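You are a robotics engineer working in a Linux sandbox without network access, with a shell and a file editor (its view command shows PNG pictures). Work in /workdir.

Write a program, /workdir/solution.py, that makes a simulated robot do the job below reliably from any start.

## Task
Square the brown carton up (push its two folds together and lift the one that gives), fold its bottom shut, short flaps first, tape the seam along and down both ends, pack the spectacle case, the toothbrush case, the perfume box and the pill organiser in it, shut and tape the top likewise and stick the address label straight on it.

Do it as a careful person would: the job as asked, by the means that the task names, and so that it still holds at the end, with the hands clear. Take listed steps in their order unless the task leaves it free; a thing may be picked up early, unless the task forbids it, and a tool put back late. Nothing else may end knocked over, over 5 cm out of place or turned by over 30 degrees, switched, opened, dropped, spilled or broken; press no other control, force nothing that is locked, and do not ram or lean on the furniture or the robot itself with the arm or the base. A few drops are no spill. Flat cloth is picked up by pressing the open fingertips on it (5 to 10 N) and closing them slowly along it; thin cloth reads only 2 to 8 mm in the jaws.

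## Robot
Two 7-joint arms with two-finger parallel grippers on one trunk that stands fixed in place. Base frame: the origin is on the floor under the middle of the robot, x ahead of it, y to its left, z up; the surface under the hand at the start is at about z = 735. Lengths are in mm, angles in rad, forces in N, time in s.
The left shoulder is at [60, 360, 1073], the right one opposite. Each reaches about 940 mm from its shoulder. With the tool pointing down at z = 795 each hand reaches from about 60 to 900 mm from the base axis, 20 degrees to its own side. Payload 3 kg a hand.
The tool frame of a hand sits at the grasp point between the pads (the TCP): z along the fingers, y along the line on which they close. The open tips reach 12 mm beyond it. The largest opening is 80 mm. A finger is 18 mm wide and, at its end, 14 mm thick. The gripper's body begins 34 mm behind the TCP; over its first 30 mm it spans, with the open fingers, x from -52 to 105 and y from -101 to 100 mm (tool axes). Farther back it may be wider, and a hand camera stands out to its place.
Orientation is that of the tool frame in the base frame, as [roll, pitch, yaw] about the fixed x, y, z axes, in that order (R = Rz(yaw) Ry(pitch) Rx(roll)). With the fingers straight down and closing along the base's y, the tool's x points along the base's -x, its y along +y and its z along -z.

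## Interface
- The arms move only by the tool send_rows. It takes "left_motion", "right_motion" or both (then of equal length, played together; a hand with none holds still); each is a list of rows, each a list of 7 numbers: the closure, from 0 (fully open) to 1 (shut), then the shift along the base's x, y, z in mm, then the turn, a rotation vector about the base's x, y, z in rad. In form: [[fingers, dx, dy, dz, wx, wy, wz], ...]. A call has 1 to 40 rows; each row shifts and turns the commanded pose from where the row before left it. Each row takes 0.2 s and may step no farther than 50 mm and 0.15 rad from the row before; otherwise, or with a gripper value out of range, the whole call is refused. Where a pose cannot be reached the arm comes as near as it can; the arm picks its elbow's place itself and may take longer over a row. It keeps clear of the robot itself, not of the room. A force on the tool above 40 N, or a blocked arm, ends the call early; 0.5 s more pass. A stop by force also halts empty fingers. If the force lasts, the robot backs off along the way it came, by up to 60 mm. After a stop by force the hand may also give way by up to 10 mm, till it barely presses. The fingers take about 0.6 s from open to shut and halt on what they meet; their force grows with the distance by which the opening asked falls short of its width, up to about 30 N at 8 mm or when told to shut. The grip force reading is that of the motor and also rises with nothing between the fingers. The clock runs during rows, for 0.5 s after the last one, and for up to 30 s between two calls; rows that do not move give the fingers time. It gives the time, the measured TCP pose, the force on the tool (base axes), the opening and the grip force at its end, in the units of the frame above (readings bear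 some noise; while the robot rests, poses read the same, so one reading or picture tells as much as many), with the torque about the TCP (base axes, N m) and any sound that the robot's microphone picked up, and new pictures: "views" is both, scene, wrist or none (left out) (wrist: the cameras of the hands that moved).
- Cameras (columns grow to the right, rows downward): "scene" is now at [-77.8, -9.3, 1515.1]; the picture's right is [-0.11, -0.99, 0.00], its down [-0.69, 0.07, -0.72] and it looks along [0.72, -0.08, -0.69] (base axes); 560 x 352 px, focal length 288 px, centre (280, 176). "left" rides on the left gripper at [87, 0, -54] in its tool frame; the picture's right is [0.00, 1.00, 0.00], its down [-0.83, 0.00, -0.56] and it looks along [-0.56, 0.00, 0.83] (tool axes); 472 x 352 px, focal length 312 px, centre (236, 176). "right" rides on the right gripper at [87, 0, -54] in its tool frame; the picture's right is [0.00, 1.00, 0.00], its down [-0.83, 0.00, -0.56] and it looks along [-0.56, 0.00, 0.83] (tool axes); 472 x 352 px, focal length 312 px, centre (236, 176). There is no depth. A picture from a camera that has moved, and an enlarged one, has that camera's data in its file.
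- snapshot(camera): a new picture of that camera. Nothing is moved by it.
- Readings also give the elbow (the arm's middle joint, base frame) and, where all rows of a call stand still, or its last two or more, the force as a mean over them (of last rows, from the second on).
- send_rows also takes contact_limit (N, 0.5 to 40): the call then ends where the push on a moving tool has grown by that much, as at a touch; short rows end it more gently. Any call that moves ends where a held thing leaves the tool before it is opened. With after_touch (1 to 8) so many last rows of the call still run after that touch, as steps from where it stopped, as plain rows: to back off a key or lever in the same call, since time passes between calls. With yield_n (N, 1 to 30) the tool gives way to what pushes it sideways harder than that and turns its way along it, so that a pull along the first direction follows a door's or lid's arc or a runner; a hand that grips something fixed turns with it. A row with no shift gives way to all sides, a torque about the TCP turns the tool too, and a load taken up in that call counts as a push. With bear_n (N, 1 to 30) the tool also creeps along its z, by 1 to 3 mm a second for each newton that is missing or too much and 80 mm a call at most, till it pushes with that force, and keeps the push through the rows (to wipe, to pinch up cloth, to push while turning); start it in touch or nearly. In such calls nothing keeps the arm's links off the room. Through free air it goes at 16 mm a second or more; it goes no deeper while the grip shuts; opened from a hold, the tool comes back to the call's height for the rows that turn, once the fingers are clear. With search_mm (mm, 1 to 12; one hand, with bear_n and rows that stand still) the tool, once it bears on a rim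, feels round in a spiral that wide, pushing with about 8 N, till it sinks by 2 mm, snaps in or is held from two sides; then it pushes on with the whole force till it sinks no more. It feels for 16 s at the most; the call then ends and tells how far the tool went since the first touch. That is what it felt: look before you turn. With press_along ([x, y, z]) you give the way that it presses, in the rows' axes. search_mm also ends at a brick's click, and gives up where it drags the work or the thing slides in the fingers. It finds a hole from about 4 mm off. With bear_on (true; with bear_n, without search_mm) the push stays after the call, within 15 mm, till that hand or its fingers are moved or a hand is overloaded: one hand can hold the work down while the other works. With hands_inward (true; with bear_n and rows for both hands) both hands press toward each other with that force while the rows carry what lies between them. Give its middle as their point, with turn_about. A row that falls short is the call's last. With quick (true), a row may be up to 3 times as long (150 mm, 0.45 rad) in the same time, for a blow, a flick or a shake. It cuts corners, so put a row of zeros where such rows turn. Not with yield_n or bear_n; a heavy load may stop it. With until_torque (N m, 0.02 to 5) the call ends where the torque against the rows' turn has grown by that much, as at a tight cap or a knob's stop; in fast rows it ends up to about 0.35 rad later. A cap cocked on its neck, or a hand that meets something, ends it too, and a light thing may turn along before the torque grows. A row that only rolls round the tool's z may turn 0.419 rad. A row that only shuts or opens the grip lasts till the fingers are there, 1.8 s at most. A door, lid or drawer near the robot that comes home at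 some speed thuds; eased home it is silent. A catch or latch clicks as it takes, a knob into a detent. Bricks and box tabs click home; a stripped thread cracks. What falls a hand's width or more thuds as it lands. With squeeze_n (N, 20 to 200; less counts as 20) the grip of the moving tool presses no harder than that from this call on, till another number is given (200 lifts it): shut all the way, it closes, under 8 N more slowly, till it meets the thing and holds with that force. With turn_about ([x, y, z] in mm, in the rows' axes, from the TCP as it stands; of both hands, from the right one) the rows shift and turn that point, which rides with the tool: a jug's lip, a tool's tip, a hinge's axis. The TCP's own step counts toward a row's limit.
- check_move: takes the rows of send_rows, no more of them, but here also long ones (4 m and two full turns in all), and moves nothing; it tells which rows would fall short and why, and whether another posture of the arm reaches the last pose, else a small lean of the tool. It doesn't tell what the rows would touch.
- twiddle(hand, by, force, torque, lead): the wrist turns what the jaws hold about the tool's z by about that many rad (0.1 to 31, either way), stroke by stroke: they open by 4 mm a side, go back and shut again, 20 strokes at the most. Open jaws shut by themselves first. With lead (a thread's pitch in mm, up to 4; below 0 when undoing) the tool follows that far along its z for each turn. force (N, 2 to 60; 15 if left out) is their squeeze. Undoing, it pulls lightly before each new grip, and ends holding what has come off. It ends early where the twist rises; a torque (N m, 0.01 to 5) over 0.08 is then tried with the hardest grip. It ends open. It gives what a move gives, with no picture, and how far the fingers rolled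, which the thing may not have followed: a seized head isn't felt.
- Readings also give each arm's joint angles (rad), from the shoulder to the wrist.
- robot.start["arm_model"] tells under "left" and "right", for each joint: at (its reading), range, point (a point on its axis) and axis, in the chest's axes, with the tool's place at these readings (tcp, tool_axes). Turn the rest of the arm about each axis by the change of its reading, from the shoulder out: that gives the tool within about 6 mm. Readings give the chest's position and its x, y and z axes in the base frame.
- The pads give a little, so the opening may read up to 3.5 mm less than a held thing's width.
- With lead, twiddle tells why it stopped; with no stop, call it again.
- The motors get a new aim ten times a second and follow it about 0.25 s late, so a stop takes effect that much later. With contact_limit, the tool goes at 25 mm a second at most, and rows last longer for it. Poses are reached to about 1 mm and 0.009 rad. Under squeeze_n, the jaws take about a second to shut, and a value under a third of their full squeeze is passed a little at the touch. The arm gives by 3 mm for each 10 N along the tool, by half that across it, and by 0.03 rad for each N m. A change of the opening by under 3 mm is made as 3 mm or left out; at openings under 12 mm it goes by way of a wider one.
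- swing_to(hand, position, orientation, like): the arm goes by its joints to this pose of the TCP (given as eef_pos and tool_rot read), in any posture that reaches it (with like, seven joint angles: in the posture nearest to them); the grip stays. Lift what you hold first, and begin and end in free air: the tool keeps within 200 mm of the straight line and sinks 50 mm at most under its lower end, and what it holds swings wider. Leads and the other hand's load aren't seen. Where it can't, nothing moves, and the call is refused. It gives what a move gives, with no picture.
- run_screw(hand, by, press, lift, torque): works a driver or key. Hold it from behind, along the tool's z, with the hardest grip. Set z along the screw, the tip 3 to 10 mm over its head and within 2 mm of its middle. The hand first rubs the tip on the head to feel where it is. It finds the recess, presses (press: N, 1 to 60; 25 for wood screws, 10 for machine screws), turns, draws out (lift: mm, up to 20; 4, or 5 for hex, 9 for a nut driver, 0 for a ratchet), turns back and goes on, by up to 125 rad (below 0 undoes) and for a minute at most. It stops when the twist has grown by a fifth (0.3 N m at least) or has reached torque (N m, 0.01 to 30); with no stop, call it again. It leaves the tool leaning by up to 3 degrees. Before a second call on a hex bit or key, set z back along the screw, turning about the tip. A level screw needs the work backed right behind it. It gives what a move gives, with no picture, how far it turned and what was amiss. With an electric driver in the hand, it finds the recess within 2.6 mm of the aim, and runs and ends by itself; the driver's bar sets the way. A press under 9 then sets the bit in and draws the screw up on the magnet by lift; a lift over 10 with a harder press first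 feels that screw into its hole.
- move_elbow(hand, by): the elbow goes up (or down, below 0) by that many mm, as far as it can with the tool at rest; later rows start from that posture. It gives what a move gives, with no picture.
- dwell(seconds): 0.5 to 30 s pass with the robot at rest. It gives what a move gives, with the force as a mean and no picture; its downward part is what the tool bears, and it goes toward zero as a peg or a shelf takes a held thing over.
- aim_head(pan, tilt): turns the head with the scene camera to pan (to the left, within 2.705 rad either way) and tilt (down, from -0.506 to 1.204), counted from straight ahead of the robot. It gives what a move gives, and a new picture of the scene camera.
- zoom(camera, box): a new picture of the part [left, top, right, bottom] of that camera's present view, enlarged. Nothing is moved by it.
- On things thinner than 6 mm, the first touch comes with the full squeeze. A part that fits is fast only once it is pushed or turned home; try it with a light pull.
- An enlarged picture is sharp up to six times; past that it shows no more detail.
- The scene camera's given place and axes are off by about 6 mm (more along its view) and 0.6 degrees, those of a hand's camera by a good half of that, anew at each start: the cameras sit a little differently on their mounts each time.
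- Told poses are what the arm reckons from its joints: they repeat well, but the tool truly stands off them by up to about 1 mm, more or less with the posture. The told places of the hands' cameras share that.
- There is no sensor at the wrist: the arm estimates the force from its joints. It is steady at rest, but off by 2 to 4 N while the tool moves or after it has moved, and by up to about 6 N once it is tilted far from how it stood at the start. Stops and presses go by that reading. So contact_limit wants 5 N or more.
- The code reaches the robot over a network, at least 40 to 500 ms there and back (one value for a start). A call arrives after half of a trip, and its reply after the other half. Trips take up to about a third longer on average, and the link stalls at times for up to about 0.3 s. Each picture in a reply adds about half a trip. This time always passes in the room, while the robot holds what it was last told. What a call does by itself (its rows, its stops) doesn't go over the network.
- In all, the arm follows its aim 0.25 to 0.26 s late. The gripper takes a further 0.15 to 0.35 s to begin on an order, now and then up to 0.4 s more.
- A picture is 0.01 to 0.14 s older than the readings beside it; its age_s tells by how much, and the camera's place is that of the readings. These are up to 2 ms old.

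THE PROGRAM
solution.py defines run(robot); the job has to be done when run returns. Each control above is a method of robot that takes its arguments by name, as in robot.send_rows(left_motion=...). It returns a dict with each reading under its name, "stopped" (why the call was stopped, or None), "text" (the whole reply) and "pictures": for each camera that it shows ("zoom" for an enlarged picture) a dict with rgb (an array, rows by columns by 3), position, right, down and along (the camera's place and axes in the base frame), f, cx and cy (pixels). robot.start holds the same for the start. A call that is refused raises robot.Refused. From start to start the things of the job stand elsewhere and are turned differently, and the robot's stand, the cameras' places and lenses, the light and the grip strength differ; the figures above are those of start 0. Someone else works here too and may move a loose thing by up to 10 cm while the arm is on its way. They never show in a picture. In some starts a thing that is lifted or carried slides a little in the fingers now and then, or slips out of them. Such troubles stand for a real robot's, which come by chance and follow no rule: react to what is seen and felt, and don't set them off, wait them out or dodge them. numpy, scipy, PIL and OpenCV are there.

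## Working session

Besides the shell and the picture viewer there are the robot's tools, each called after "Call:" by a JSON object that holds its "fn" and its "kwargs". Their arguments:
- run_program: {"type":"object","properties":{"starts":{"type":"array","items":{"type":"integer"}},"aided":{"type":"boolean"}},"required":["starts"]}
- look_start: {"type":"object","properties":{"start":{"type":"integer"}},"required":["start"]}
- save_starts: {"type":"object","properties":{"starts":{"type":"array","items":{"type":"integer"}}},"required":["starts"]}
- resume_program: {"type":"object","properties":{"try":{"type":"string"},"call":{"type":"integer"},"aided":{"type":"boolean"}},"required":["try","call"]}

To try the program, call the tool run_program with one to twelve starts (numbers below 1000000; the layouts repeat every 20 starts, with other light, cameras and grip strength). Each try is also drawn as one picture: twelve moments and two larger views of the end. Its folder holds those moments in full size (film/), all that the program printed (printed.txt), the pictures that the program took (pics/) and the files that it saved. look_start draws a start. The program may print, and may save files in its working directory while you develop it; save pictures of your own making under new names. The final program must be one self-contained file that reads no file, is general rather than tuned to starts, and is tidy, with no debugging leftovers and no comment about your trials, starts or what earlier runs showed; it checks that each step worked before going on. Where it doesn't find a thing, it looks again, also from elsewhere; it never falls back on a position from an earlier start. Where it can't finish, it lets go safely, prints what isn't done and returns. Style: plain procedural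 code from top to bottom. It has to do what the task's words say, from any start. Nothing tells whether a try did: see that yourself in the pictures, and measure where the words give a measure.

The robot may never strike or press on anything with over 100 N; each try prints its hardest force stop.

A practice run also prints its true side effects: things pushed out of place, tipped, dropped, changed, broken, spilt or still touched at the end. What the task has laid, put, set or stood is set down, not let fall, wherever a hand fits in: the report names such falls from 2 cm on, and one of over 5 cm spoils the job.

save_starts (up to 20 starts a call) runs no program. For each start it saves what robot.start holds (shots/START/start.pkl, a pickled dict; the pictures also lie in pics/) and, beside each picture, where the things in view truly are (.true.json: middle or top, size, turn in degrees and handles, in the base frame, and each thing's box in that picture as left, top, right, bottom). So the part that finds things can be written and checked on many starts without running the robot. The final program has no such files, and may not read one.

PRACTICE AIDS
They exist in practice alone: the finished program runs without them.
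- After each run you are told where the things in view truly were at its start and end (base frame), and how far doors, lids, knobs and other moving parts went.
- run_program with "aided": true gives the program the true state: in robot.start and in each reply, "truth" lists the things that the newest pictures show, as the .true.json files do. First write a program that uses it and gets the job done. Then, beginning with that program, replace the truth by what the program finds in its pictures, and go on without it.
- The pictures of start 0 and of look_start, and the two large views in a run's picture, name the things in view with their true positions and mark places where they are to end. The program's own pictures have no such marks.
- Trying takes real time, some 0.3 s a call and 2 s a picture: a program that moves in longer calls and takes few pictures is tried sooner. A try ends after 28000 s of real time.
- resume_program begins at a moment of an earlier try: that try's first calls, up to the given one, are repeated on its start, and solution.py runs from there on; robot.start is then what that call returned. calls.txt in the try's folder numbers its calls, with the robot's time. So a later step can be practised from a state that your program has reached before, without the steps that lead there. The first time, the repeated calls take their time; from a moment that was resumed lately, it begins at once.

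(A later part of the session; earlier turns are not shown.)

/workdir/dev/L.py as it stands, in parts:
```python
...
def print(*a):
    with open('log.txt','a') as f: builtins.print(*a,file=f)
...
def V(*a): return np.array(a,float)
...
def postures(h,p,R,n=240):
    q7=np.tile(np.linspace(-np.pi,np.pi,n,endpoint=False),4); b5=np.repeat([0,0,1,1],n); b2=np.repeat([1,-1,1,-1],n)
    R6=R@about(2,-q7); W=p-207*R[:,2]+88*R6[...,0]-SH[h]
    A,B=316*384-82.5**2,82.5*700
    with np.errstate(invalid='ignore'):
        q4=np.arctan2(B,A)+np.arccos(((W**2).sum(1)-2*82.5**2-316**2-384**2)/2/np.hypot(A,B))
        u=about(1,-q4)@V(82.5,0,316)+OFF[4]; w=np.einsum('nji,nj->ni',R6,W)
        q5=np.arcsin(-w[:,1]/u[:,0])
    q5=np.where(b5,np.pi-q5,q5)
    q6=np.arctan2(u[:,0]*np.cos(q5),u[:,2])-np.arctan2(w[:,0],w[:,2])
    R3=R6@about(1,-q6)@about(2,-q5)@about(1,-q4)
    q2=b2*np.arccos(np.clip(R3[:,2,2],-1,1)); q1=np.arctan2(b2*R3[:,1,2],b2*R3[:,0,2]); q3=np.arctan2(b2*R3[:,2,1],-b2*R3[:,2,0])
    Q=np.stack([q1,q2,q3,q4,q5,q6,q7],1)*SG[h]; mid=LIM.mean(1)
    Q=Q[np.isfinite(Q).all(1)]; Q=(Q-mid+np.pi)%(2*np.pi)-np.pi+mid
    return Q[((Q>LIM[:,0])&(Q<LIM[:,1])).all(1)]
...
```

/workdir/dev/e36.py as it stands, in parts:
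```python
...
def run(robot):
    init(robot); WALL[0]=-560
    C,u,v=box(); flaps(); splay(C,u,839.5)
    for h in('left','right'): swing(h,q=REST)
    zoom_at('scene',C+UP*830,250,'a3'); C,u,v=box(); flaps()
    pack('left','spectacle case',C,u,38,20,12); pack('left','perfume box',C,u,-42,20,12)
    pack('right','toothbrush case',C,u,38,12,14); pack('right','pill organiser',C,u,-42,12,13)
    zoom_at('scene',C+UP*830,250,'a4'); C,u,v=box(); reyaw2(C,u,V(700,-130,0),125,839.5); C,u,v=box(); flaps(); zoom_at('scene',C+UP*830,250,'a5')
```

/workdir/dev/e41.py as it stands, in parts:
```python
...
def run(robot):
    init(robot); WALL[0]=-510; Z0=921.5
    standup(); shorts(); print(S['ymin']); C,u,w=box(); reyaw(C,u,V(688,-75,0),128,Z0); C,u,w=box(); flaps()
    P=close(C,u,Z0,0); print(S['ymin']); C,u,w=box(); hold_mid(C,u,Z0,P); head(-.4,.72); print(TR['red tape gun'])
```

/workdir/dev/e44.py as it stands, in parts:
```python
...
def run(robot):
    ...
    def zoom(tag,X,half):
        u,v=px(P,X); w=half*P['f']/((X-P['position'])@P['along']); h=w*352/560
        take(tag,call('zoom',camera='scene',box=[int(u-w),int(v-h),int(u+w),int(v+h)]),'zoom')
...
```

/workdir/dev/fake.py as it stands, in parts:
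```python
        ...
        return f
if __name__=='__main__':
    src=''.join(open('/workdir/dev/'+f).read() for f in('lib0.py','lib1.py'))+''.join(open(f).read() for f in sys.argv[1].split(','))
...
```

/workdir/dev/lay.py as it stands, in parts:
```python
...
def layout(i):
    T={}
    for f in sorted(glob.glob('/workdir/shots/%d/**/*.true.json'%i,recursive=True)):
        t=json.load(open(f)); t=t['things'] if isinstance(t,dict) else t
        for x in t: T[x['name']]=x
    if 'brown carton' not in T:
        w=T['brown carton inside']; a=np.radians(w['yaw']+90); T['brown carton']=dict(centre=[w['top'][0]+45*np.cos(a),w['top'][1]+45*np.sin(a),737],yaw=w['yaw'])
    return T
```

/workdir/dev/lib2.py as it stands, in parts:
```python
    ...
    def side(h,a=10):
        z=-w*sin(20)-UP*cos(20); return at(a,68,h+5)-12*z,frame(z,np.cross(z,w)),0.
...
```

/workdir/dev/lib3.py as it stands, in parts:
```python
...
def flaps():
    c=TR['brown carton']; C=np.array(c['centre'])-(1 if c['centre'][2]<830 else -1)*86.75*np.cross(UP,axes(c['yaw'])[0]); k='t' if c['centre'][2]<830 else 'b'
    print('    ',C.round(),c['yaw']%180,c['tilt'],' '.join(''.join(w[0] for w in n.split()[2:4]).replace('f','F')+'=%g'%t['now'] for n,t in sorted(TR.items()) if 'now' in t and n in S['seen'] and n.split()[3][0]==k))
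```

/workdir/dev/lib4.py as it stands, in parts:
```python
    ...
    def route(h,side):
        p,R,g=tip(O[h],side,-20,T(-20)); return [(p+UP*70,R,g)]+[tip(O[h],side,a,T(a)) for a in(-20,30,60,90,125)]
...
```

```bash
mkdir -p /workdir/src; cd /workdir/src; cat > a_base.py <<'E'
"""Make up a flat carton, pack it, tape it and label it with two arms.

Lengths are in mm, forces in N, joint angles in rad and all other angles in degrees.
A pose is (position, rotation matrix); a waypoint may add the closure of the fingers.
Things are modelled as sets of boxes, which serve both to find them in pictures and to keep clear of them.
"""
import cv2
import numpy as np
from scipy.optimize import least_squares
from scipy.spatial.transform import Rotation

HANDS = ('left', 'right')
UP = np.array([0., 0., 1.])
TABLE = 735.

# The latest readings, the commanded poses and what is known of the cameras and the things.
S = {}


# ---------------------------------------------------------------- geometry

def vec(*values):
    return np.array(values, float)


def unit(v):
    return v / np.linalg.norm(v)


def sin(angle):
    return np.sin(np.radians(angle))


def cos(angle):
    return np.cos(np.radians(angle))


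def turn(axis, angle):
    return Rotation.from_rotvec(unit(axis) * np.radians(angle)).as_matrix()


def heading(yaw):
    """The level direction of this yaw and the one to its right."""
    return vec(cos(yaw), sin(yaw), 0), vec(sin(yaw), -cos(yaw), 0)


def wrap(angle, period=180):
    return (angle + period / 2) % period - period / 2


def tool(z, side):
    """Tool orientation with the fingers along z and the camera toward side."""
    z = unit(z)
    x = unit(side - z * (side @ z))
    return np.column_stack([x, np.cross(z, x), z])


def other_way(route):
    """The same route with the two fingers swapped."""
    return [(w[0], w[1] * vec(-1, -1, 1), *w[2:]) for w in route]


def between(a, b, step, angle):
    """Poses from a (left out) to b in steps of at most step mm and angle rad."""
    shift, spin = b[0] - a[0], Rotation.from_matrix(b[1] @ a[1].T).as_rotvec()
    n = int(max(np.linalg.norm(shift) / step, np.linalg.norm(spin) / angle)) + 1
    return [(a[0] + shift * s, Rotation.from_rotvec(spin * s).as_matrix() @ a[1]) for s in np.arange(1, n + 1) / n]


def dense(route, step=40, angle=.15):
    return [route[0][:2]] + [p for a, b in zip(route, route[1:]) for p in between(a, b, step, angle)]


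CORNERS = np.array([[i, j, k] for i in (0, 1) for j in (0, 1) for k in (0, 1)], float)


def block(low, high, axes=np.eye(3), origin=0.):
    """The eight corners of the box from low to high, in axes given as rows."""
    return origin + (np.array(low) + CORNERS * np.subtract(high, low)) @ np.array(axes)


def stand(boxes, x, y, yaw):
    """Boxes given in a thing's own frame, put on the table at this place."""
    return np.array(boxes) @ turn(UP, yaw).T + vec(x, y, TABLE)


def distance(points, boxes):
    """How far each point lies outside the nearest of the boxes (below 0 inside)."""
    nearest = np.full(points.shape[:-1], 999.)
    for box in boxes:
        sides = box[[4, 2, 1]] - box[0]
        size = np.linalg.norm(sides, axis=1)
        out = np.abs((points - box.mean(0)) @ (sides.T / size)) - size / 2
        nearest = np.minimum(nearest, np.linalg.norm(np.maximum(out, 0), axis=-1) + np.minimum(out.max(-1), 0))
    return nearest


E
cat > b_kin.py <<'E'
# ---------------------------------------------------------------- the arms' kinematics

LIMITS = np.array([[-2.862, 2.862], [-1.727, 1.727], [-2.862, 2.862], [.105, 3.036],
                   [-2.862, 2.862], [-.575, 3.124], [-3.647, 2.076]])
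SHOULDER = {'left': vec(60, 360, 1073), 'right': vec(60, -360, 1073)}
SENSE = {'left': vec(-1, 1, -1, 1, -1, 1, -1), 'right': np.ones(7)}
LINKS = np.array([[0, 0, 0], [0, 0, 0], [0, 0, 316], [82.5, 0, 0], [-82.5, 0, 384], [0, 0, 0], [-88, 0, 0]])
REST = vec(0, -.5, 0, 1.9, 0, 1.74, 0)
# Balls that fill an arm, as (link, centre, radius); the last four are the hand.
BALLS = [(2, (0, 0, 0), 58), (2, (0, 0, -100), 62), (3, (0, 68, 0), 50), (3, (0, -68, 0), 50), (3, (-82.5, 0, 80), 60),
         (4, (0, 0, -200), 62), (4, (0, 0, 0), 58), (4, (0, 85, 0), 48), (4, (0, -85, 0), 48), (6, (0, 0, -35), 50),
         (6, (0, 0, 60), 50), (7, (0, 70, -66), 36), (7, (0, -70, -66), 36), (7, (87, 0, -62), 24), (7, (0, 0, -20), 32)]
RADII = np.array([ball[2] for ball in BALLS])
ARM = slice(0, 11)


def about(axis, angles):
    matrix = np.zeros(np.shape(angles) + (3, 3))
    j, k = (axis + 1) % 3, (axis + 2) % 3
    matrix[..., axis, axis] = 1
    matrix[..., j, j] = matrix[..., k, k] = np.cos(angles)
    matrix[..., k, j] = np.sin(angles)
    matrix[..., j, k] = -np.sin(angles)
    return matrix


def chain(hand, q):
    """The frames of the seven joints and of the tool, for any array of postures."""
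    q = q * SENSE[hand]
    p, R, frames = SHOULDER[hand], np.eye(3), []
    for i in range(7):
        p = p + R @ LINKS[i]
        R = R @ about(1 if i % 2 else 2, q[..., i])
        frames.append((p + 0 * R[..., 0], R))
    return frames + [(p + 207 * R[..., 2], R)]


def balls(hand, q):
    frames = chain(hand, q)
    return np.stack([frames[i][0] + frames[i][1] @ vec(*centre) for i, centre, _ in BALLS], -2)


def postures(hand, p, R, n=120):
    """All postures that reach a pose, for n angles of the last joint."""
    q7 = np.tile(np.linspace(-np.pi, np.pi, n, endpoint=False), 4)
    wrist_over, shoulder = np.repeat([0, 0, 1, 1], n), np.repeat([1, -1, 1, -1], n)
    R6 = R @ about(2, -q7)
    wrist = p - 207 * R[:, 2] + 88 * R6[..., 0] - SHOULDER[hand]
    a, b = 316 * 384 - 82.5 ** 2, 82.5 * 700
    with np.errstate(invalid='ignore', divide='ignore'):
        q4 = np.arctan2(b, a) + np.arccos(((wrist ** 2).sum(1) - 2 * 82.5 ** 2 - 316 ** 2 - 384 ** 2) / 2 / np.hypot(a, b))
        u = about(1, -q4) @ vec(82.5, 0, 316) + LINKS[4]
        w = np.einsum('nji,nj->ni', R6, wrist)
        q5 = np.arcsin(-w[:, 1] / u[:, 0])
    q5 = np.where(wrist_over, np.pi - q5, q5)
    q6 = np.arctan2(u[:, 0] * np.cos(q5), u[:, 2]) - np.arctan2(w[:, 0], w[:, 2])
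    z = R6 @ about(1, -q6) @ about(2, -q5) @ about(1, -q4)
    q1 = np.arctan2(shoulder * z[:, 1, 2], shoulder * z[:, 0, 2])
    q2 = shoulder * np.arccos(np.clip(z[:, 2, 2], -1, 1))
    q3 = np.arctan2(shoulder * z[:, 2, 1], -shoulder * z[:, 2, 0])
    q = np.stack([q1, q2, q3, q4, q5, q6, q7], 1) * SENSE[hand]
    q = wrap(q[np.isfinite(q).all(1)] - LIMITS.mean(1), 2 * np.pi) + LIMITS.mean(1)
    return q[((q > LIMITS[:, 0]) & (q < LIMITS[:, 1])).all(1)]


def track(hand, q, poses):
    """The joint paths (pose, posture, joint) that the arm takes along the poses from the postures q."""
    q, path = np.atleast_2d(q), []
    for p, R in poses:
        for _ in range(3):
            frames = chain(hand, q)
            tip, facing = frames[-1]
            axes = np.stack([frames[i][1][..., 1 if i % 2 else 2] * SENSE[hand][i] for i in range(7)], 1)
            arms = tip[:, None] - np.stack([frames[i][0] for i in range(7)], 1)
            J = np.concatenate([np.cross(axes, arms) / 1000, axes], 2)
            error = np.concatenate([(p - tip) / 1000, Rotation.from_matrix(R @ facing.transpose(0, 2, 1)).as_rotvec()], 1)
            change = J @ np.linalg.solve(J.transpose(0, 2, 1) @ J + 1e-4 * np.eye(6), error[..., None])
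            q = q + np.clip(change[..., 0], -.3, .3)
        path.append(q)
    return np.array(path)


E
cat > c_models.py <<'E'
# ---------------------------------------------------------------- the things

# The carton: half its inside length and width, half the walls' height, the flaps' length, the card's thickness.
HALF_LONG, HALF_WIDE, HALF_HIGH, FLAP, CARD = 120., 85., 50.5, 85., 3.5
SHORT_HINGE = HALF_HIGH - CARD
# The height of the upper hinge line over the table, on the other flaps and on the closed bottom.
RIM = {False: 2 * HALF_HIGH + FLAP + .5, True: 2 * HALF_HIGH + CARD}
ITEMS = {'spectacle case': (145, 52, 34), 'perfume box': (85, 45, 36),
         'toothbrush case': (185, 32, 26), 'pill organiser': (125, 34, 22)}
LABEL_HEIGHT = 75.
# The tape gun lies on its side. Its frame: from the middle of the handle, x toward the roller, z up.
GUN_HEIGHT = 29.
ROLLER = vec(236, -33, 0)
GUN = np.array([block((-56, -11, -18), (80, 11, 18)), block((0, -1, -24), (118, 1, 24), turn(UP, 48.5), vec(170, 66, 0))]
               + [block((-52.5, -14, -24), (52.5, 14, 24), turn(UP, a), vec(132, 27, 0)) for a in range(0, 180, 30)])


def panels(corners, hinge, lower, upper):
    """The walls round these four corners and their flaps, folded inward by the given angles (None for no flap)."""
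    boxes = []
    for i in range(4):
        start, along = corners[i], corners[(i + 1) % 4] - corners[i]
        length = np.linalg.norm(along)
        along = along / length
        out = np.cross(along, hinge)
        boxes.append(block((0, 0, -HALF_HIGH), (length, CARD, HALF_HIGH), (along, out, hinge), start))
        for way, angle in ((-hinge, lower[i]), (hinge, upper[i])):
            if angle is not None:
                axes = along, out * cos(angle) + way * sin(angle), way * cos(angle) - out * sin(angle)
                boxes.append(block((2.5, 0, 0), (length - 2.5, CARD, FLAP), axes, start + way * (SHORT_HINGE if i % 2 else HALF_HIGH)))
    return np.array(boxes)


def flat_carton(x, y, yaw):
    """The carton lying flat about the middle between its folds; its own y runs to the fold that lies on the table."""
    low, lifted = CARD, CARD + 2 * HALF_WIDE * sin(2)
    corners = [vec(0, 205, low), vec(0, -35, low), vec(0, -205, lifted), vec(0, 35, lifted)]
    return stand(panels(corners, vec(-1, 0, 0), [0] * 4, [0] * 4), x, y, yaw)


def carton(x, y, yaw, right=0., ahead=0., left=0., behind=0., shear=0., upright=False):
    """The standing carton, its seam along yaw, with the angles of its upper flaps."""
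    z, lean = RIM[upright] - HALF_HIGH, HALF_WIDE * sin(shear)
    corners = [vec(a * HALF_LONG + b * lean, b * HALF_WIDE * cos(shear), z) for a, b in ((-1, -1), (1, -1), (1, 1), (-1, 1))]
    return stand(panels(corners, UP, [90 if upright else 0] * 4, [right, ahead, left, behind]), x, y, yaw)


def brick(x, y, yaw, size):
    return stand([block((-size[0] / 2, -size[1] / 2, 0), (size[0] / 2, size[1] / 2, size[2]))], x, y, yaw)


def gun(x, y, yaw):
    return stand(GUN + UP * GUN_HEIGHT, x, y, yaw)


def label(x, y, yaw, height=LABEL_HEIGHT):
    """The label, its long side along yaw."""
    return stand([block((-57, -38, height - .3), (57, 38, height))], x, y, yaw)


E
cat > d_see.py <<'E'
# ---------------------------------------------------------------- pictures

# Colours against the table's grey, as (least hue, most hue, least saturation, most saturation, least brightness).
COLOURS = {'carton': (12, 47, .24, 9, .1), 'tape': (20, 47, .78, 9, .1), 'gun': (-15, 47, .55, 9, .12),
           'spectacle case': (-170, -105, .22, 9, .1), 'perfume box': (-55, 4, .12, .55, .45),
           'toothbrush case': (155, 205, .32, 9, .1), 'pill organiser': (46, 75, .65, 9, .2),
           'label': (-180, 180, 0, .2, 1.35)}


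def project(view, points, mount=None):
    """Pixels and depths of points; mount is the camera's error as a shift and a rotation vector."""
    mount = S['mount'][view['camera']] if mount is None else mount
    local = ((points - view['position']) @ view['axes'].T - mount[:3]) @ Rotation.from_rotvec(mount[3:]).as_matrix()
    depth = np.maximum(local[..., 2:], 5.)
    return view['f'] * local[..., :2] / depth + vec(view['cx'] - .5, view['cy'] - .5), depth[..., 0]


def on_level(view, pixel, z):
    """Where the ray through a pixel meets the height z."""
    mount = S['mount'][view['camera']]
    ray = vec(pixel[0] + .5 - view['cx'], pixel[1] + .5 - view['cy'], view['f'])
    ray = Rotation.from_rotvec(mount[3:]).apply(ray) @ view['axes']
    origin = view['position'] + mount[:3] @ view['axes']
    return origin + ray * (z - origin[2]) / min(ray[2], -1e-6)


def sample(image, pixels):
    """An image's values at these pixels, and nan outside it."""
    grid = np.clip(pixels, -9, 9999).astype(np.float32).reshape(-1, 1 if pixels.ndim < 3 else pixels.shape[-2], 2)
    values = cv2.remap(image.astype(np.float32), grid, None, cv2.INTER_LINEAR, borderValue=(np.nan,) * 3)
    return values.reshape(pixels.shape[:-1] + image.shape[2:])


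def silhouette(view, boxes):
    image = np.zeros(view['rgb'].shape[:2], np.uint8)
    for pixels in project(view, boxes)[0]:
        cv2.fillConvexPoly(image, cv2.convexHull(np.clip(pixels * 8, -1e5, 1e5).astype(np.int32)), 1, shift=3)
    return image


def hand_boxes(hand, p, R):
    half = S[hand + '_width'] / 2
    parts = [((-11, half - 1, -36), (11, half + 18, 14)), ((-11, -half - 18, -36), (11, 1 - half, 14)),
             ((-13, half, -36), (13, half + 30, -12)), ((-13, -half - 30, -36), (13, -half, -12))]
    return np.array([block(low, high, R.T, p) for low, high in parts])


def hidden_by_robot(view):
    """The pixels that the robot itself covers."""
    hidden = np.zeros(view['rgb'].shape[:2], np.uint8)
    for hand in HANDS:
        hidden |= silhouette(view, hand_boxes(hand, *pose(hand)))
        if hand == view['camera']:
            continue
        centres = balls(hand, joints(hand))
        limbs = [(centres[i] + (centres[j] - centres[i]) * s, r) for i, j, r in ((4, 5, 62), (5, 7, 48), (5, 8, 48), (6, 9, 55), (9, 10, 50), (11, 12, 38))
                 for s in np.linspace(0, 1, 6)]
        for centre, radius in limbs + list(zip(centres, RADII)):
            pixel, depth = project(view, centre)
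            if depth > radius and np.abs(pixel).max() < 1e4:
                cv2.circle(hidden, (int(pixel[0]), int(pixel[1])), int(view['f'] * (radius + 4) / depth), 1, -1)
    return hidden > 0


def make_view(camera, picture):
    view = dict(picture, camera=camera, axes=np.array([picture[k] for k in ('right', 'down', 'along')], float))
    view['hidden'] = hidden_by_robot(view)
    return view


def set_white(views, centre):
    """Take a camera's grey from the table round centre."""
    grid = np.mgrid[-120:200:40j, -380:380:60j].reshape(2, -1).T
    points = np.c_[grid + centre[:2], np.full(len(grid), TABLE)]
    colours = np.vstack([sample(np.where(v['hidden'][..., None], np.nan, v['rgb']), project(v, points)[0]) for v in views])
    logs = np.log(colours[np.isfinite(colours).all(1)] + 5)
    greys = logs[np.ptp(logs, axis=1) < .28]
    white = np.median(greys if len(greys) > 20 else logs, axis=0)
    for reach in (.2, .12, .08):
        off = logs - white
        near = (np.ptp(off, axis=1) < reach) & (np.abs(off[:, 1]) < .3)
        white = np.median(logs[near], axis=0) if near.any() else white
    S['white'][views[0]['camera']] = np.exp(white) - 5


def mask(view, colour):
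    """Which pixels have this colour."""
    if colour not in view:
        light = cv2.GaussianBlur(view['rgb'].astype(np.float32), (0, 0), .8) / S['white'][view['camera']]
        r, g, b = np.log(light + .05).transpose(2, 0, 1)
        x, y = (2 * r - g - b) / 6 ** .5, (g - b) / 2 ** .5
        hue0, hue1, pale, deep, dark = COLOURS[colour]
        saturation = np.hypot(x, y)
        view[colour] = (((np.degrees(np.arctan2(y, x)) - hue0) % 360 <= hue1 - hue0) & (saturation >= pale) & (saturation < deep)
                        & (light.max(2) > dark))
    return view[colour]


def outline(view, boxes, colour, reach):
    """Match points on the outline of the boxes with the nearest border of the colour, within reach mm.

    Gives the points (as two corners and a share), the normals in mm a pixel, the matched pixels and the number tried.
    """
    pixels = project(view, boxes)[0]
    ends, shares = [], []
    for k, corners in enumerate(pixels):
        hull = cv2.convexHull(corners.astype(np.float32), returnPoints=False)[:, 0]
        for i, j in zip(hull, np.roll(hull, -1)):
            n = min(int(np.linalg.norm(corners[j] - corners[i]) / 5), 150)
            ends += [(8 * k + i, 8 * k + j)] * n
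            shares += list((np.arange(n) + .5) / n)
    ends, shares = np.array(ends + [(0, 7)]), np.array(shares + [.5])[:, None]
    a, b = boxes.reshape(-1, 3)[ends.T]
    at, depth = project(view, a + (b - a) * shares)
    along = np.diff(pixels.reshape(-1, 2)[ends], axis=1)[:, 0]
    normal = along[:, ::-1] * vec(1, -1) / (np.linalg.norm(along, axis=1, keepdims=True) + 1e-9)
    scale = depth / view['f']
    offsets = np.linspace(-1, 1, 41) * np.maximum(reach / scale, 2.5)[:, None]
    lines = at[:, None] + offsets[..., None] * normal[:, None]
    seen = (sample(silhouette(view, boxes), at + 2.5 * normal) < .1) & (sample(view['hidden'], lines).sum(1) == 0)
    profile = sample(cv2.GaussianBlur(mask(view, colour).astype(np.float32), (0, 0), 1), lines) - .5
    steps = (profile[:, :-1] >= 0) & (profile[:, 1:] < 0)
    rows, i = np.arange(len(at)), np.where(steps, np.abs(np.arange(40) - 19.5), 99).argmin(1)
    found = seen & steps[rows, i]
    part = profile[rows, i] / (profile[rows, i] - profile[rows, i + 1] + 1e-9)
    border = lines[rows, i] + part[:, None] * (lines[rows, i + 1] - lines[rows, i])
    return ends[found], shares[found], (normal * scale[:, None])[found], border[found], seen.sum()


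def fit(model, guess, spread, colour, views, reaches=(14, 8, 4), cameras=()):
    """Fit model(*values) to the borders of a colour, and with it the mounts of the named cameras.

    The values stay within about spread of the guess. Gives them and the share of the outline that matches.
    """
    n = len(guess)
    values = np.r_[guess, np.zeros(6 * len(cameras))]
    prior = values.copy()
    spread = np.r_[spread, np.ravel([vec(4, 4, 7, .008, .008, .008) * (1 if c == 'scene' else .55) for c in cameras])]

    def errors(values):
        corners = model(*values[:n]).reshape(-1, 3)
        mounts = dict(zip(cameras, values[n:].reshape(-1, 6)))
        out = []
        for view, (ends, shares, normal, border, _) in zip(views, matches):
            a, b = corners[ends.T]
            out.append(((project(view, a + (b - a) * shares, mounts.get(view['camera']))[0] - border) * normal).sum(1))
        return np.concatenate(out)

    def cost(values):
        off = errors(values)
        return np.r_[np.sign(off) * np.sqrt(np.log1p((off * 4 / reach) ** 2)), 2 * (values - prior) / spread]

    for reach in reaches:
        matches = [outline(view, model(*values[:n]), colour, reach) for view in views]
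        values = least_squares(cost, values, x_scale=spread, max_nfev=12).x
        S['mount'].update(zip(cameras, values[n:].reshape(-1, 6)))
    return values[:n], (np.abs(errors(values)) < 2.5).sum() / max(sum(match[4] for match in matches), 25)


def search(model, starts, colour, views):
    """From each start, shift and turn the model till it covers the most of the colour; the best come first."""
    gains = [np.where(view['hidden'], 0, mask(view, colour) * 2 - 1).astype(np.int8) for view in views]

    def cover(values):
        boxes = model(*values)
        return sum((silhouette(view, boxes) * gain).sum() for view, gain in zip(views, gains))

    results = []
    for start in starts:
        values = np.array(start, float)
        best = cover(values)
        for step in (24, 12, 6, 3):
            for _ in range(8):
                trials = values + np.eye(3, len(values))[[0, 1, 2, 0, 1, 2]] * vec(1, 1, .6, -1, -1, -.6)[:, None] * step
                scores = [cover(trial) for trial in trials]
                if max(scores) <= best:
                    break
                values, best = trials[np.argmax(scores)], max(scores)
        results.append((best, values))
    return [values for _, values in sorted(results, key=lambda result: -result[0])]


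def patches(view, colour, z, area):
    """The places, at height z, of the patches of a colour that are about area mm2 large in the picture."""
    image = cv2.morphologyEx((mask(view, colour) & ~view['hidden']).astype(np.uint8), cv2.MORPH_OPEN, np.ones((2, 2), np.uint8))
    _, _, stats, middles = cv2.connectedComponentsWithStats(image)
    found = []
    for pixels, middle in zip(stats[1:, cv2.CC_STAT_AREA], middles[1:]):
        place = on_level(view, middle, z)
        ratio = pixels * (project(view, place)[1] / view['f']) ** 2 / area
        if .15 < ratio < 3 and 380 < place[0] < 1200 and abs(place[1]) < 850:
            found.append((abs(np.log(ratio)), place))
    return [place for _, place in sorted(found, key=lambda patch: patch[0])[:4]]


E
cat > /workdir/dev/P.py <<'E'
import pickle,glob,sys,time
from PIL import Image
exec(''.join(open(f).read() for f in sorted(glob.glob('/workdir/src/[a-d]_*.py'))))
np.set_printoptions(precision=1,suppress=True,linewidth=200)
def pose(h): return S['P'][h]
def joints(h): return S['Q'][h]
def load(f):
    D=pickle.load(open(f,'rb')); S['mount']={c:np.zeros(6) for c in('scene','left','right')}; S['white']={}; V=[]
    for p in D['pics']:
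        S['P']=p['pose']; S['Q']=p['q']; S.update({h+'_width':w for h,w in p['w'].items()})
        V.append(make_view(p['tag'] if p['tag'] in HANDS else 'scene',p))
    return V,D['truth']
def draw(v,boxes,colour):
    im=v['rgb'].copy(); m=mask(v,colour).astype(np.uint8); im[(m-cv2.erode(m,np.ones((3,3),np.uint8)))>0]=(0,255,255); im[v['hidden']]//=2
    s=silhouette(v,boxes); im[(s-cv2.erode(s,np.ones((3,3),np.uint8)))>0]=(255,0,0); return im
def sheet(ims,cols):
    w=max(i.shape[1] for i in ims); h=max(i.shape[0] for i in ims); m=Image.new('RGB',(w*cols,h*((len(ims)+cols-1)//cols)))
    for k,i in enumerate(ims): m.paste(Image.fromarray(i),(w*(k%cols),h*(k//cols)))
    m.save('/workdir/m.png')
E
cat > /tmp/t1.py <<'E'
exec(open('/workdir/dev/P.py').read())
for f in sorted(glob.glob('/workdir/runs/07[01]*/survey.pkl')):
    t0=time.time(); V,T=load(f); set_white(V[:1],vec(700,-50))
    c=patches(V[0],'carton',745,410*271*.65)[0]
    g=search(flat_carton,[(c[0],c[1],0)],'carton',V[1:2])[0]; g,q0=fit(flat_carton,g,(50,50,20),'carton',V[1:2])
    for h in HANDS: set_white([v for v in V if v['camera']==h],g)
    set_white(V[1:4],g)
    g2,q=fit(flat_carton,g,(50,50,20),'carton',V[1:2]+V[4:],(25,14,8,4,4),('scene','left','right'))
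    t=T.get('brown carton back wall'); tr=vec(*t['centre'][:2])+85*heading(g2[2])[1][:2]*-1
    print(f[18:25],'rough',g[:2]-tr,'%.2f'%q0,'cal',g2[:2]-tr,'yaw %.1f'%(g2[2]-90-T['brown carton inside']['yaw']),'%.2f'%q,*[np.r_[S['mount'][c][:3],np.degrees(S['mount'][c][3:])] for c in('scene','left')],'%.1f'%(time.time()-t0))
    if 'start21' in f: sheet([draw(v,flat_carton(*g2),'carton') for v in [V[1],V[4],V[6],V[8]]],2)
E
python3 /tmp/t1.py
```

```text
start0/ rough [15.7  3.2] 0.45 cal [-1.8 -0.9] yaw 0.3 0.92 [ 0.5  1.8  8.6 -0.6  0.3  0.1] [ 0.7 -0.1  6.6 -0.1  0.3 -0.1] 1.0
start21 rough [ -5.3 -10.2] 0.72 cal [-0.6  0.5] yaw -0.5 0.93 [-3.4 -3.2 -9.   0.1 -0.3  0.3] [-1.4 -3.9  6.6  0.1  0.1 -0.2] 1.0
start22 rough [3.  0.7] 0.97 cal [-0.5 -0.5] yaw 0.1 0.96 [ 1.3 -1.   1.4 -0.2  0.   0.1] [-3.1 -0.1  4.1 -0.2 -0.1  0.2] 0.8
start23 rough [5.5 6.2] 0.98 cal [-0.7  0.1] yaw -0.3 0.96 [-0.3  4.8 -6.5  0.   0.3  0.2] [ 0.8 -1.5 -0.6 -0.2  0.3  0. ] 0.9
start24 rough [ 1.  -0.9] 0.79 cal [-1. -1.] yaw -0.6 0.96 [-1.3  5.8 -9.3  0.3  0.1  0.4] [ 0.3 -1.1 -4.3 -0.4  0.4 -0.2] 0.9
start25 rough [-6.1  8.8] 0.90 cal [-1.7 -0.2] yaw 0.0 0.89 [ 0.9 -1.1 10.1  0.1  0.4 -0.1] [ 0.  -3.2  5.8 -0.1  0.2  0.1] 0.9
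start26 rough [ -3.6 -10.2] 0.99 cal [-0.9 -0.4] yaw -0.3 0.95 [-1.9 -3.7 -5.1 -0.1 -0.4  0.1] [-0.1 -1.1  3.9 -0.3 -0.1  0.1] 0.9
start27 rough [-1.4 -0.4] 0.96 cal [-0.8 -0.3] yaw -0.1 0.97 [-2.5  1.5 -2.   0.1  0.1 -0.3] [-0.6  1.7 -2.1 -0.1 -0.2 -0. ] 0.9
start28 rough [ 4.1 -1. ] 0.99 cal [-1.2 -0.7] yaw 0.2 0.93 [-0.1  3.1 -6.6  0.  -0.   0.2] [-0.8  2.1  5.6 -0.  -0.  -0.2] 0.9
start29 rough [-8.9 -8.5] 0.96 cal [-0.7  0.1] yaw 0.2 0.95 [-1.9  1.7  4.4  0.4 -0.3  0.3] [-1.1  1.1  5.1 -0.1  0.   0.1] 0.9
start30 rough [-0.2 -3.7] 0.93 cal [-1.  -1.3] yaw -0.4 0.94 [-0.7  2.6 -6.5  0.2 -0.1  0.2] [ 1.4  2.5  5.2 -0.1  0.3  0.2] 0.9
```

```bash
cd /workdir; cat > /tmp/t2.py <<'E'
exec(open('/workdir/dev/P.py').read())
def calib(V):
    set_white(V[:1],vec(700,-50)); c=patches(V[0],'carton',745,410*271*.65)[0]
    g=search(flat_carton,[(c[0],c[1],0)],'carton',V[1:2])[0]; g,q0=fit(flat_carton,g,(50,50,20),'carton',V[1:2])
    for h in HANDS: set_white([v for v in V if v['camera']==h],g)
    set_white(V[1:4],g)
    return fit(flat_carton,g,(50,50,20),'carton',V[1:2]+V[4:],(25,14,8,4,4),('scene','left','right'))[0]
def find(V,model,colour,z,area,yaws,zoom):
    st=[(p[0],p[1],y) for p in patches(V[0],colour,z,area) for y in yaws]
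    R=[fit(model,g,(50,50,30),colour,[V[zoom]]) for g in search(model,st,colour,[V[zoom]])[:3]]
    return max(R,key=lambda r:r[1]) if R else (np.zeros(3),0)
if __name__=='__main__':
  ims=[]
  for f in sorted(glob.glob('/workdir/runs/07[01]*/survey.pkl')):
    t0=time.time(); V,T=load(f); g=calib(V); out=[]
    for n,size in ITEMS.items():
        z=2 if T[n]['centre'][1]>0 else 3
        p,q=find(V,lambda x,y,a:brick(x,y,a,size),n,735+size[2]/2,size[0]*(size[1]+size[2])*.7,(0,60,120),z)
        out.append('%s %.0f %.2f'%(p[:2]-T[n]['centre'][:2],wrap(p[2]-T[n]['yaw']),q))
    t=T['red tape gun']; p,q=find(V,gun,'gun',764,17000,(-90,),3); out.append('G %s %.0f %.2f'%(p[:2]-t['handles'][0][:2],wrap(p[2]-t['yaw'],360),q))
    if 'start21' in f or 'start28' in f: ims.append(draw(V[3],gun(*p),'gun'))
    t=T['address label']; p,q=find(V,label,'label',810,4500,(0,),2); out.append('L %s %.0f %.2f'%(p[:2]-t['centre'][:2],wrap(p[2]-t['yaw']-90),q))
    if 'start21' in f or 'start28' in f: ims.append(draw(V[2],label(*p),'label'))
    if 'start21' in f: ims+=[draw(v,flat_carton(*g),'carton') for v in [V[1],V[8]]]
    print(f[23:25],' | '.join(out).replace('[ ','[').replace('  ',' '),'%.1f'%(time.time()-t0))
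  sheet(ims,2)
E
python3 /tmp/t2.py
```

```text
0/ [3.1 -2.8] 0 0.47 | [-2.5 0.7] 0 0.72 | [-0.2 -2.5] 4 0.39 | [1.7 0.2] 0 0.52 | G [3.8 7. ] -7 0.37 | L [-1.5 -0.2] -0 1.00 1.6
21 [9.2 0.3] 0 0.47 | [2.2 1.8] -1 1.00 | [4.8 3.3] -1 0.47 | [0.6 -0.3] 5 0.50 | G [8.9 7. ] -9 0.30 | L [2.7 1.5] 0 1.00 1.5
22 [7.4 -2.3] 0 0.46 | [0.9 -0.6] 0 1.00 | [1.4 -3.3] 5 0.40 | [1.7 -3.2] 4 0.52 | G [9.6 5.7] -9 0.33 | L [-0. -1.] 0 1.00 1.4
23 [5.7 8.1] 0 0.45 | [0.5 1. ] 0 1.00 | [5.6 1.4] -0 0.47 | [0.1 1. ] 3 0.48 | G [5.6 4.5] -6 0.32 | L [0. 0.8] -0 1.00 1.4
24 [6.1 -2.1] 1 0.47 | [0.6 -0.6] -0 1.00 | [0.7 -4.3] 5 0.39 | [0.5 0.8] 4 0.55 | G [2.1 8.2] -7 0.36 | L [-0.1 -0.8] 0 1.00 1.4
25 [7.6 -3.1] 0 0.43 | [2. 1.7] 1 0.77 | [-1.9 -1.9] 5 0.42 | [-0.4 -0.8] 3 0.53 | G [7.5 5.1] -8 0.29 | L [1.4 0.5] 0 1.00 1.5
26 [12.  7.3] -1 0.42 | [2.9 -1. ] -0 1.00 | [-2.1 0.9] 5 0.42 | [1.6 -0.2] -1 0.51 | G [6. 1.3] -7 0.33 | L [2.3 -1.7] -1 1.00 1.4
27 [4.8 1.9] 6 0.42 | [0.5 0.1] -1 1.00 | [-0.4 -1.8] 4 0.41 | [2.6 -0.2] 0 0.48 | G [3.6 9. ] -7 0.39 | L [0.9 1. ] 0 1.00 1.4
28 [3.5 0.7] 7 0.39 | [-1.1 1.5] 0 1.00 | [-1.1 -1. ] 5 0.39 | [2.7 0.5] -1 0.49 | G [6.6 0.3] -5 0.33 | L [-1.3 0.6] 0 1.00 1.4
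29 [-10.6 -5. ] 0 0.70 | [-3.3 1. ] -0 1.00 | [5.9 -5.8] 0 0.47 | [0. 0.8] 4 0.53 | G [3.8 6.8] -6 0.31 | L [-3.5 1.4] 0 1.00 1.4
30 [3.8 0.8] 6 0.40 | [0.4 -0.2] -0 0.95 | [0.3 -3. ] 5 0.36 | [1.1 -5.9] 5 0.51 | G [8.7 3.3] -9 0.34 | L [1.1 0.7] 0 1.00 1.5
```

View /workdir/m.png

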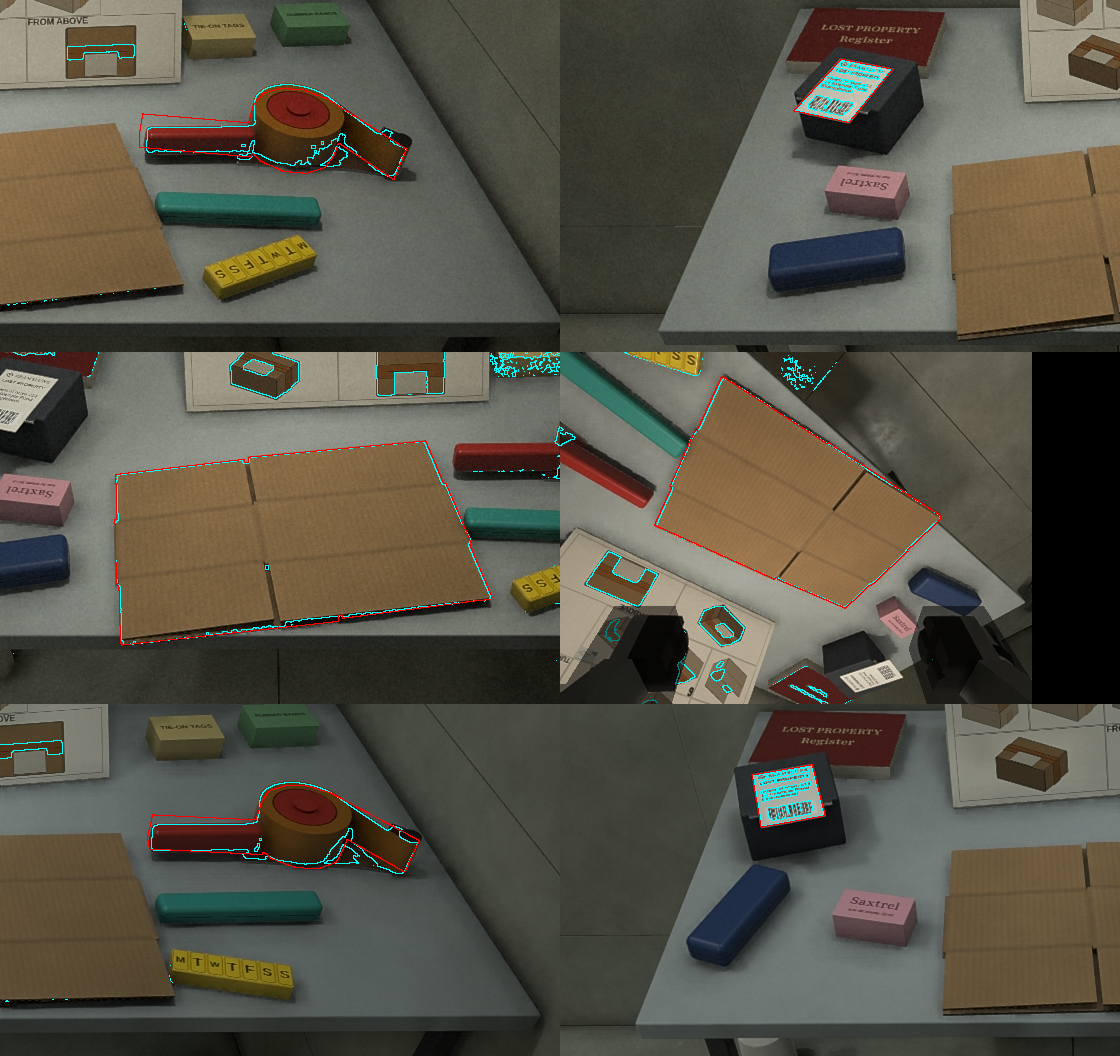

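```bash
cd /workdir; python3 - <<'E'
import re
s=open('src/d_see.py').read()
s=s.replace("ends += [(8 * k + i, 8 * k + j)] * n","ends += [(len(corners) * k + i, len(corners) * k + j)] * n")
s=s.replace("np.log(light + .05)","np.log(light + .02)")
open('src/d_see.py','w').write(s)
s=open('src/a_base.py').read()
s=s.replace('''def stand(boxes''','''def rounded(low, high, chamfer, axes=np.eye(3), origin=0.):
    """The 24 corners of a box with chamfered edges."""
    return np.vstack([block(low + cut, high - cut, axes, origin) for cut in chamfer * (1 - np.eye(3))])


def stand(boxes''')
open('src/a_base.py','w').write(s)
E
cat > /tmp/t3.py <<'E'
__name__='x'; exec(open('/tmp/t2.py').read())
import matplotlib; matplotlib.use('Agg')
E
cat > /tmp/t3.py <<'E'
__name__='x'; exec(open('/tmp/t2.py').read())
ims=[]
for f in sorted(glob.glob('/workdir/runs/07[01]*/survey.pkl'))[1:11:3]:
    V,T=load(f); calib(V); v=V[3]
    light = cv2.GaussianBlur(v['rgb'].astype(np.float32), (0, 0), .8) / S['white']['scene']
    r, g, b = np.log(light + .02).transpose(2, 0, 1); x, y = (2 * r - g - b) / 6 ** .5, (g - b) / 2 ** .5
    sat=np.hypot(x,y); hue=np.degrees(np.arctan2(y,x))
    u=project(v,vec(*T['red tape gun']['centre']))[0].astype(int); sl=np.s_[max(u[1]-65,0):u[1]+135,max(u[0]-190,0):u[0]+150]
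    a=np.clip(light*170,0,255).astype(np.uint8)[sl]
    lv=np.digitize(sat,[.15,.25,.35,.45,.6,.8]); pal=np.array([[0,0,0],[0,0,160],[0,160,255],[0,200,0],[255,255,0],[255,128,0],[255,0,0]],np.uint8)
    hv=np.digitize(hue,[-15,5,15,25,35,47]); ims+=[a,pal[lv][sl],(pal[hv]*(sat>.2)[...,None])[sl]]
sheet(ims,3)
E
python3 /tmp/t3.py
```

```text
(no output)
```

View /workdir/m.png

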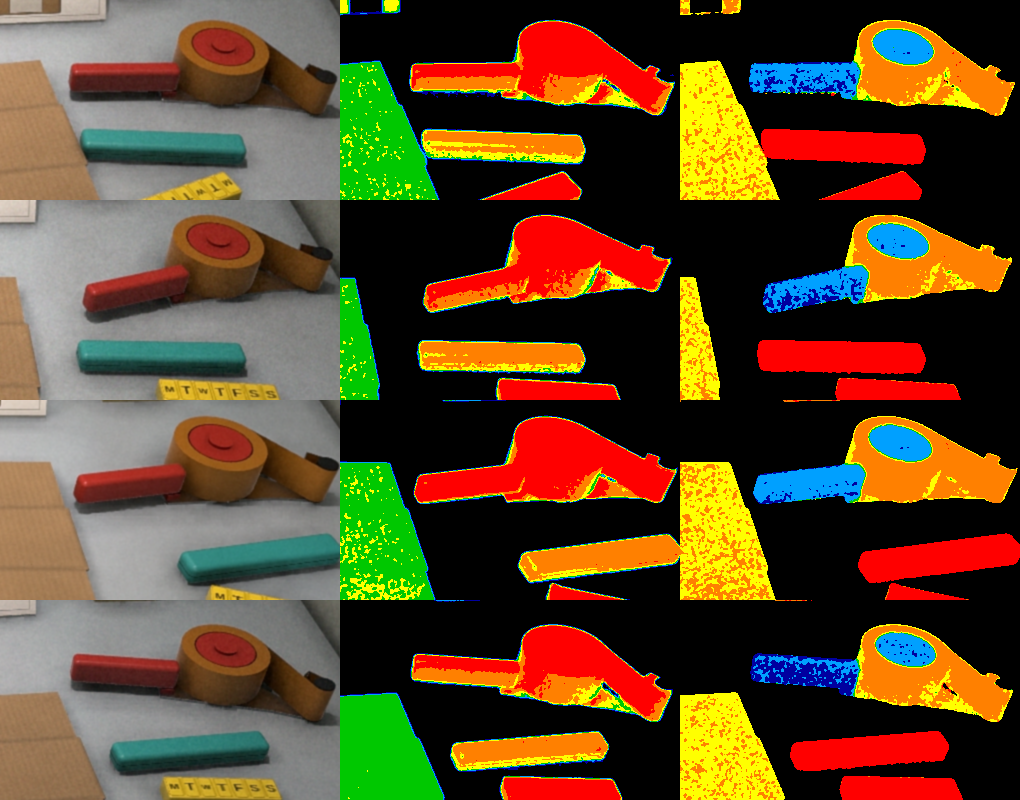

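```bash
cd /workdir; sed -i "s/'gun': (-15, 47, .55, 9, .12)/'gun': (-15, 50, .52, 9, .08)/; s/'carton': (12, 47, .24, 9, .1)/'carton': (15, 48, .25, 9, .08)/" src/d_see.py; cat > /tmp/t4.py <<'E'
__name__='x'; exec(open('/tmp/t2.py').read())
from scipy.optimize import minimize
DATA=[]
for f in sorted(glob.glob('/workdir/runs/07[01]*/survey.pkl')):
    V,T=load(f); calib(V)
    for v in V:
        for c in COLOURS: mask(v,c)
        m=S['mount'][v['camera']]; v['position']=v['position']+m[:3]@v['axes']; v['axes']=Rotation.from_rotvec(m[3:]).as_matrix().T@v['axes']
    DATA.append((V,T))
S['mount']={c:np.zeros(6) for c in S['mount']}
pickle.dump(DATA,open('/tmp/data.pkl','wb'))
def dimfit(make,p0,sp,colour,posefn,vi):
    p=np.array(p0,float)
    for reach in(10,6,4,3,3):
        M=[]
        for V,T in DATA:
            for i in vi:
                v=V[i]; ps=posefn(T); c=project(v,vec(ps[0],ps[1],760))[0]
                if not(30<c[0]<v['rgb'].shape[1]-30 and 20<c[1]<330): continue
                M.append((v,ps,outline(v,stand(make(*p),*ps),colour,reach)))
        def err(x):
            B=make(*x); out=[]
            for v,ps,(e,s,n,b,_) in M:
                A,C=stand(B,*ps).reshape(-1,3)[e.T]; out.append(((project(v,A+(C-A)*s)[0]-b)*n).sum(1))
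            return np.concatenate(out)
        p=least_squares(lambda x:np.r_[err(x),(x-p0)/sp],p,loss='cauchy',f_scale=reach/3).x
    e=err(p); print(colour,p,'med %.2f'%np.median(abs(e)),len(e),sum(m[2][4] for m in M)); return p
for n,size in ITEMS.items():
    dimfit(lambda l,w,h,c:[rounded((-l/2,-w/2,0),(l/2,w/2,h),c)],list(size)+[3],vec(1,1,1,5),n,lambda T:(*T[n]['centre'][:2],T[n]['yaw']),range(2,10))
def G(a0,hw,hh,c,ra,rb,r,rh,x0,y0,x1,y1,p0,p1,q0,q1):
    d=vec(x1-x0,y1-y0,0); L=np.linalg.norm(d); d/=L
    return np.array([rounded((a0,-hw,-hh),(80,hw,hh),c),[vec(ra+r*cos(a),rb+r*sin(a),z) for a in range(0,360,30) for z in(-rh,rh)],rounded((0,-1,-rh),(L,1,rh),.3,(d,np.cross(UP,d),UP),vec(x0,y0,0)),rounded((p0,q0,-29),(p1,q1,-26),.5)])+UP*29
ps=lambda T:(*T['red tape gun']['handles'][0][:2],T['red tape gun']['yaw'])
p=dimfit(G,[-56,11,18,4,132,27,55,24,170,66,250,-25,60,240,-25,20],np.full(16,6.),'gun',ps,range(3,10))
sheet([draw(DATA[k][0][i],stand(G(*p),*ps(DATA[k][1])),'gun') for k,i in((1,3),(8,3),(1,5),(4,4))],2)
E
python3 /tmp/t4.py
```

```text
spectacle case [140.3  48.1  34.9   5.3] med 1.07 962 1063
perfume box [84.1 44.8 37.7  1.5] med 0.84 1333 1377
toothbrush case [180.4  26.5  25.5   2.4] med 0.70 1606 1635
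pill organiser [120.7  29.3  22.    0.7] med 0.66 1234 1256
gun [-56.9   8.2  14.8   0.4 132.1  27.2  51.   25.6 165.3  64.1 233.4 -52.1  59.4 240.  -19.6  11.9] med 0.84 2468 2895
```

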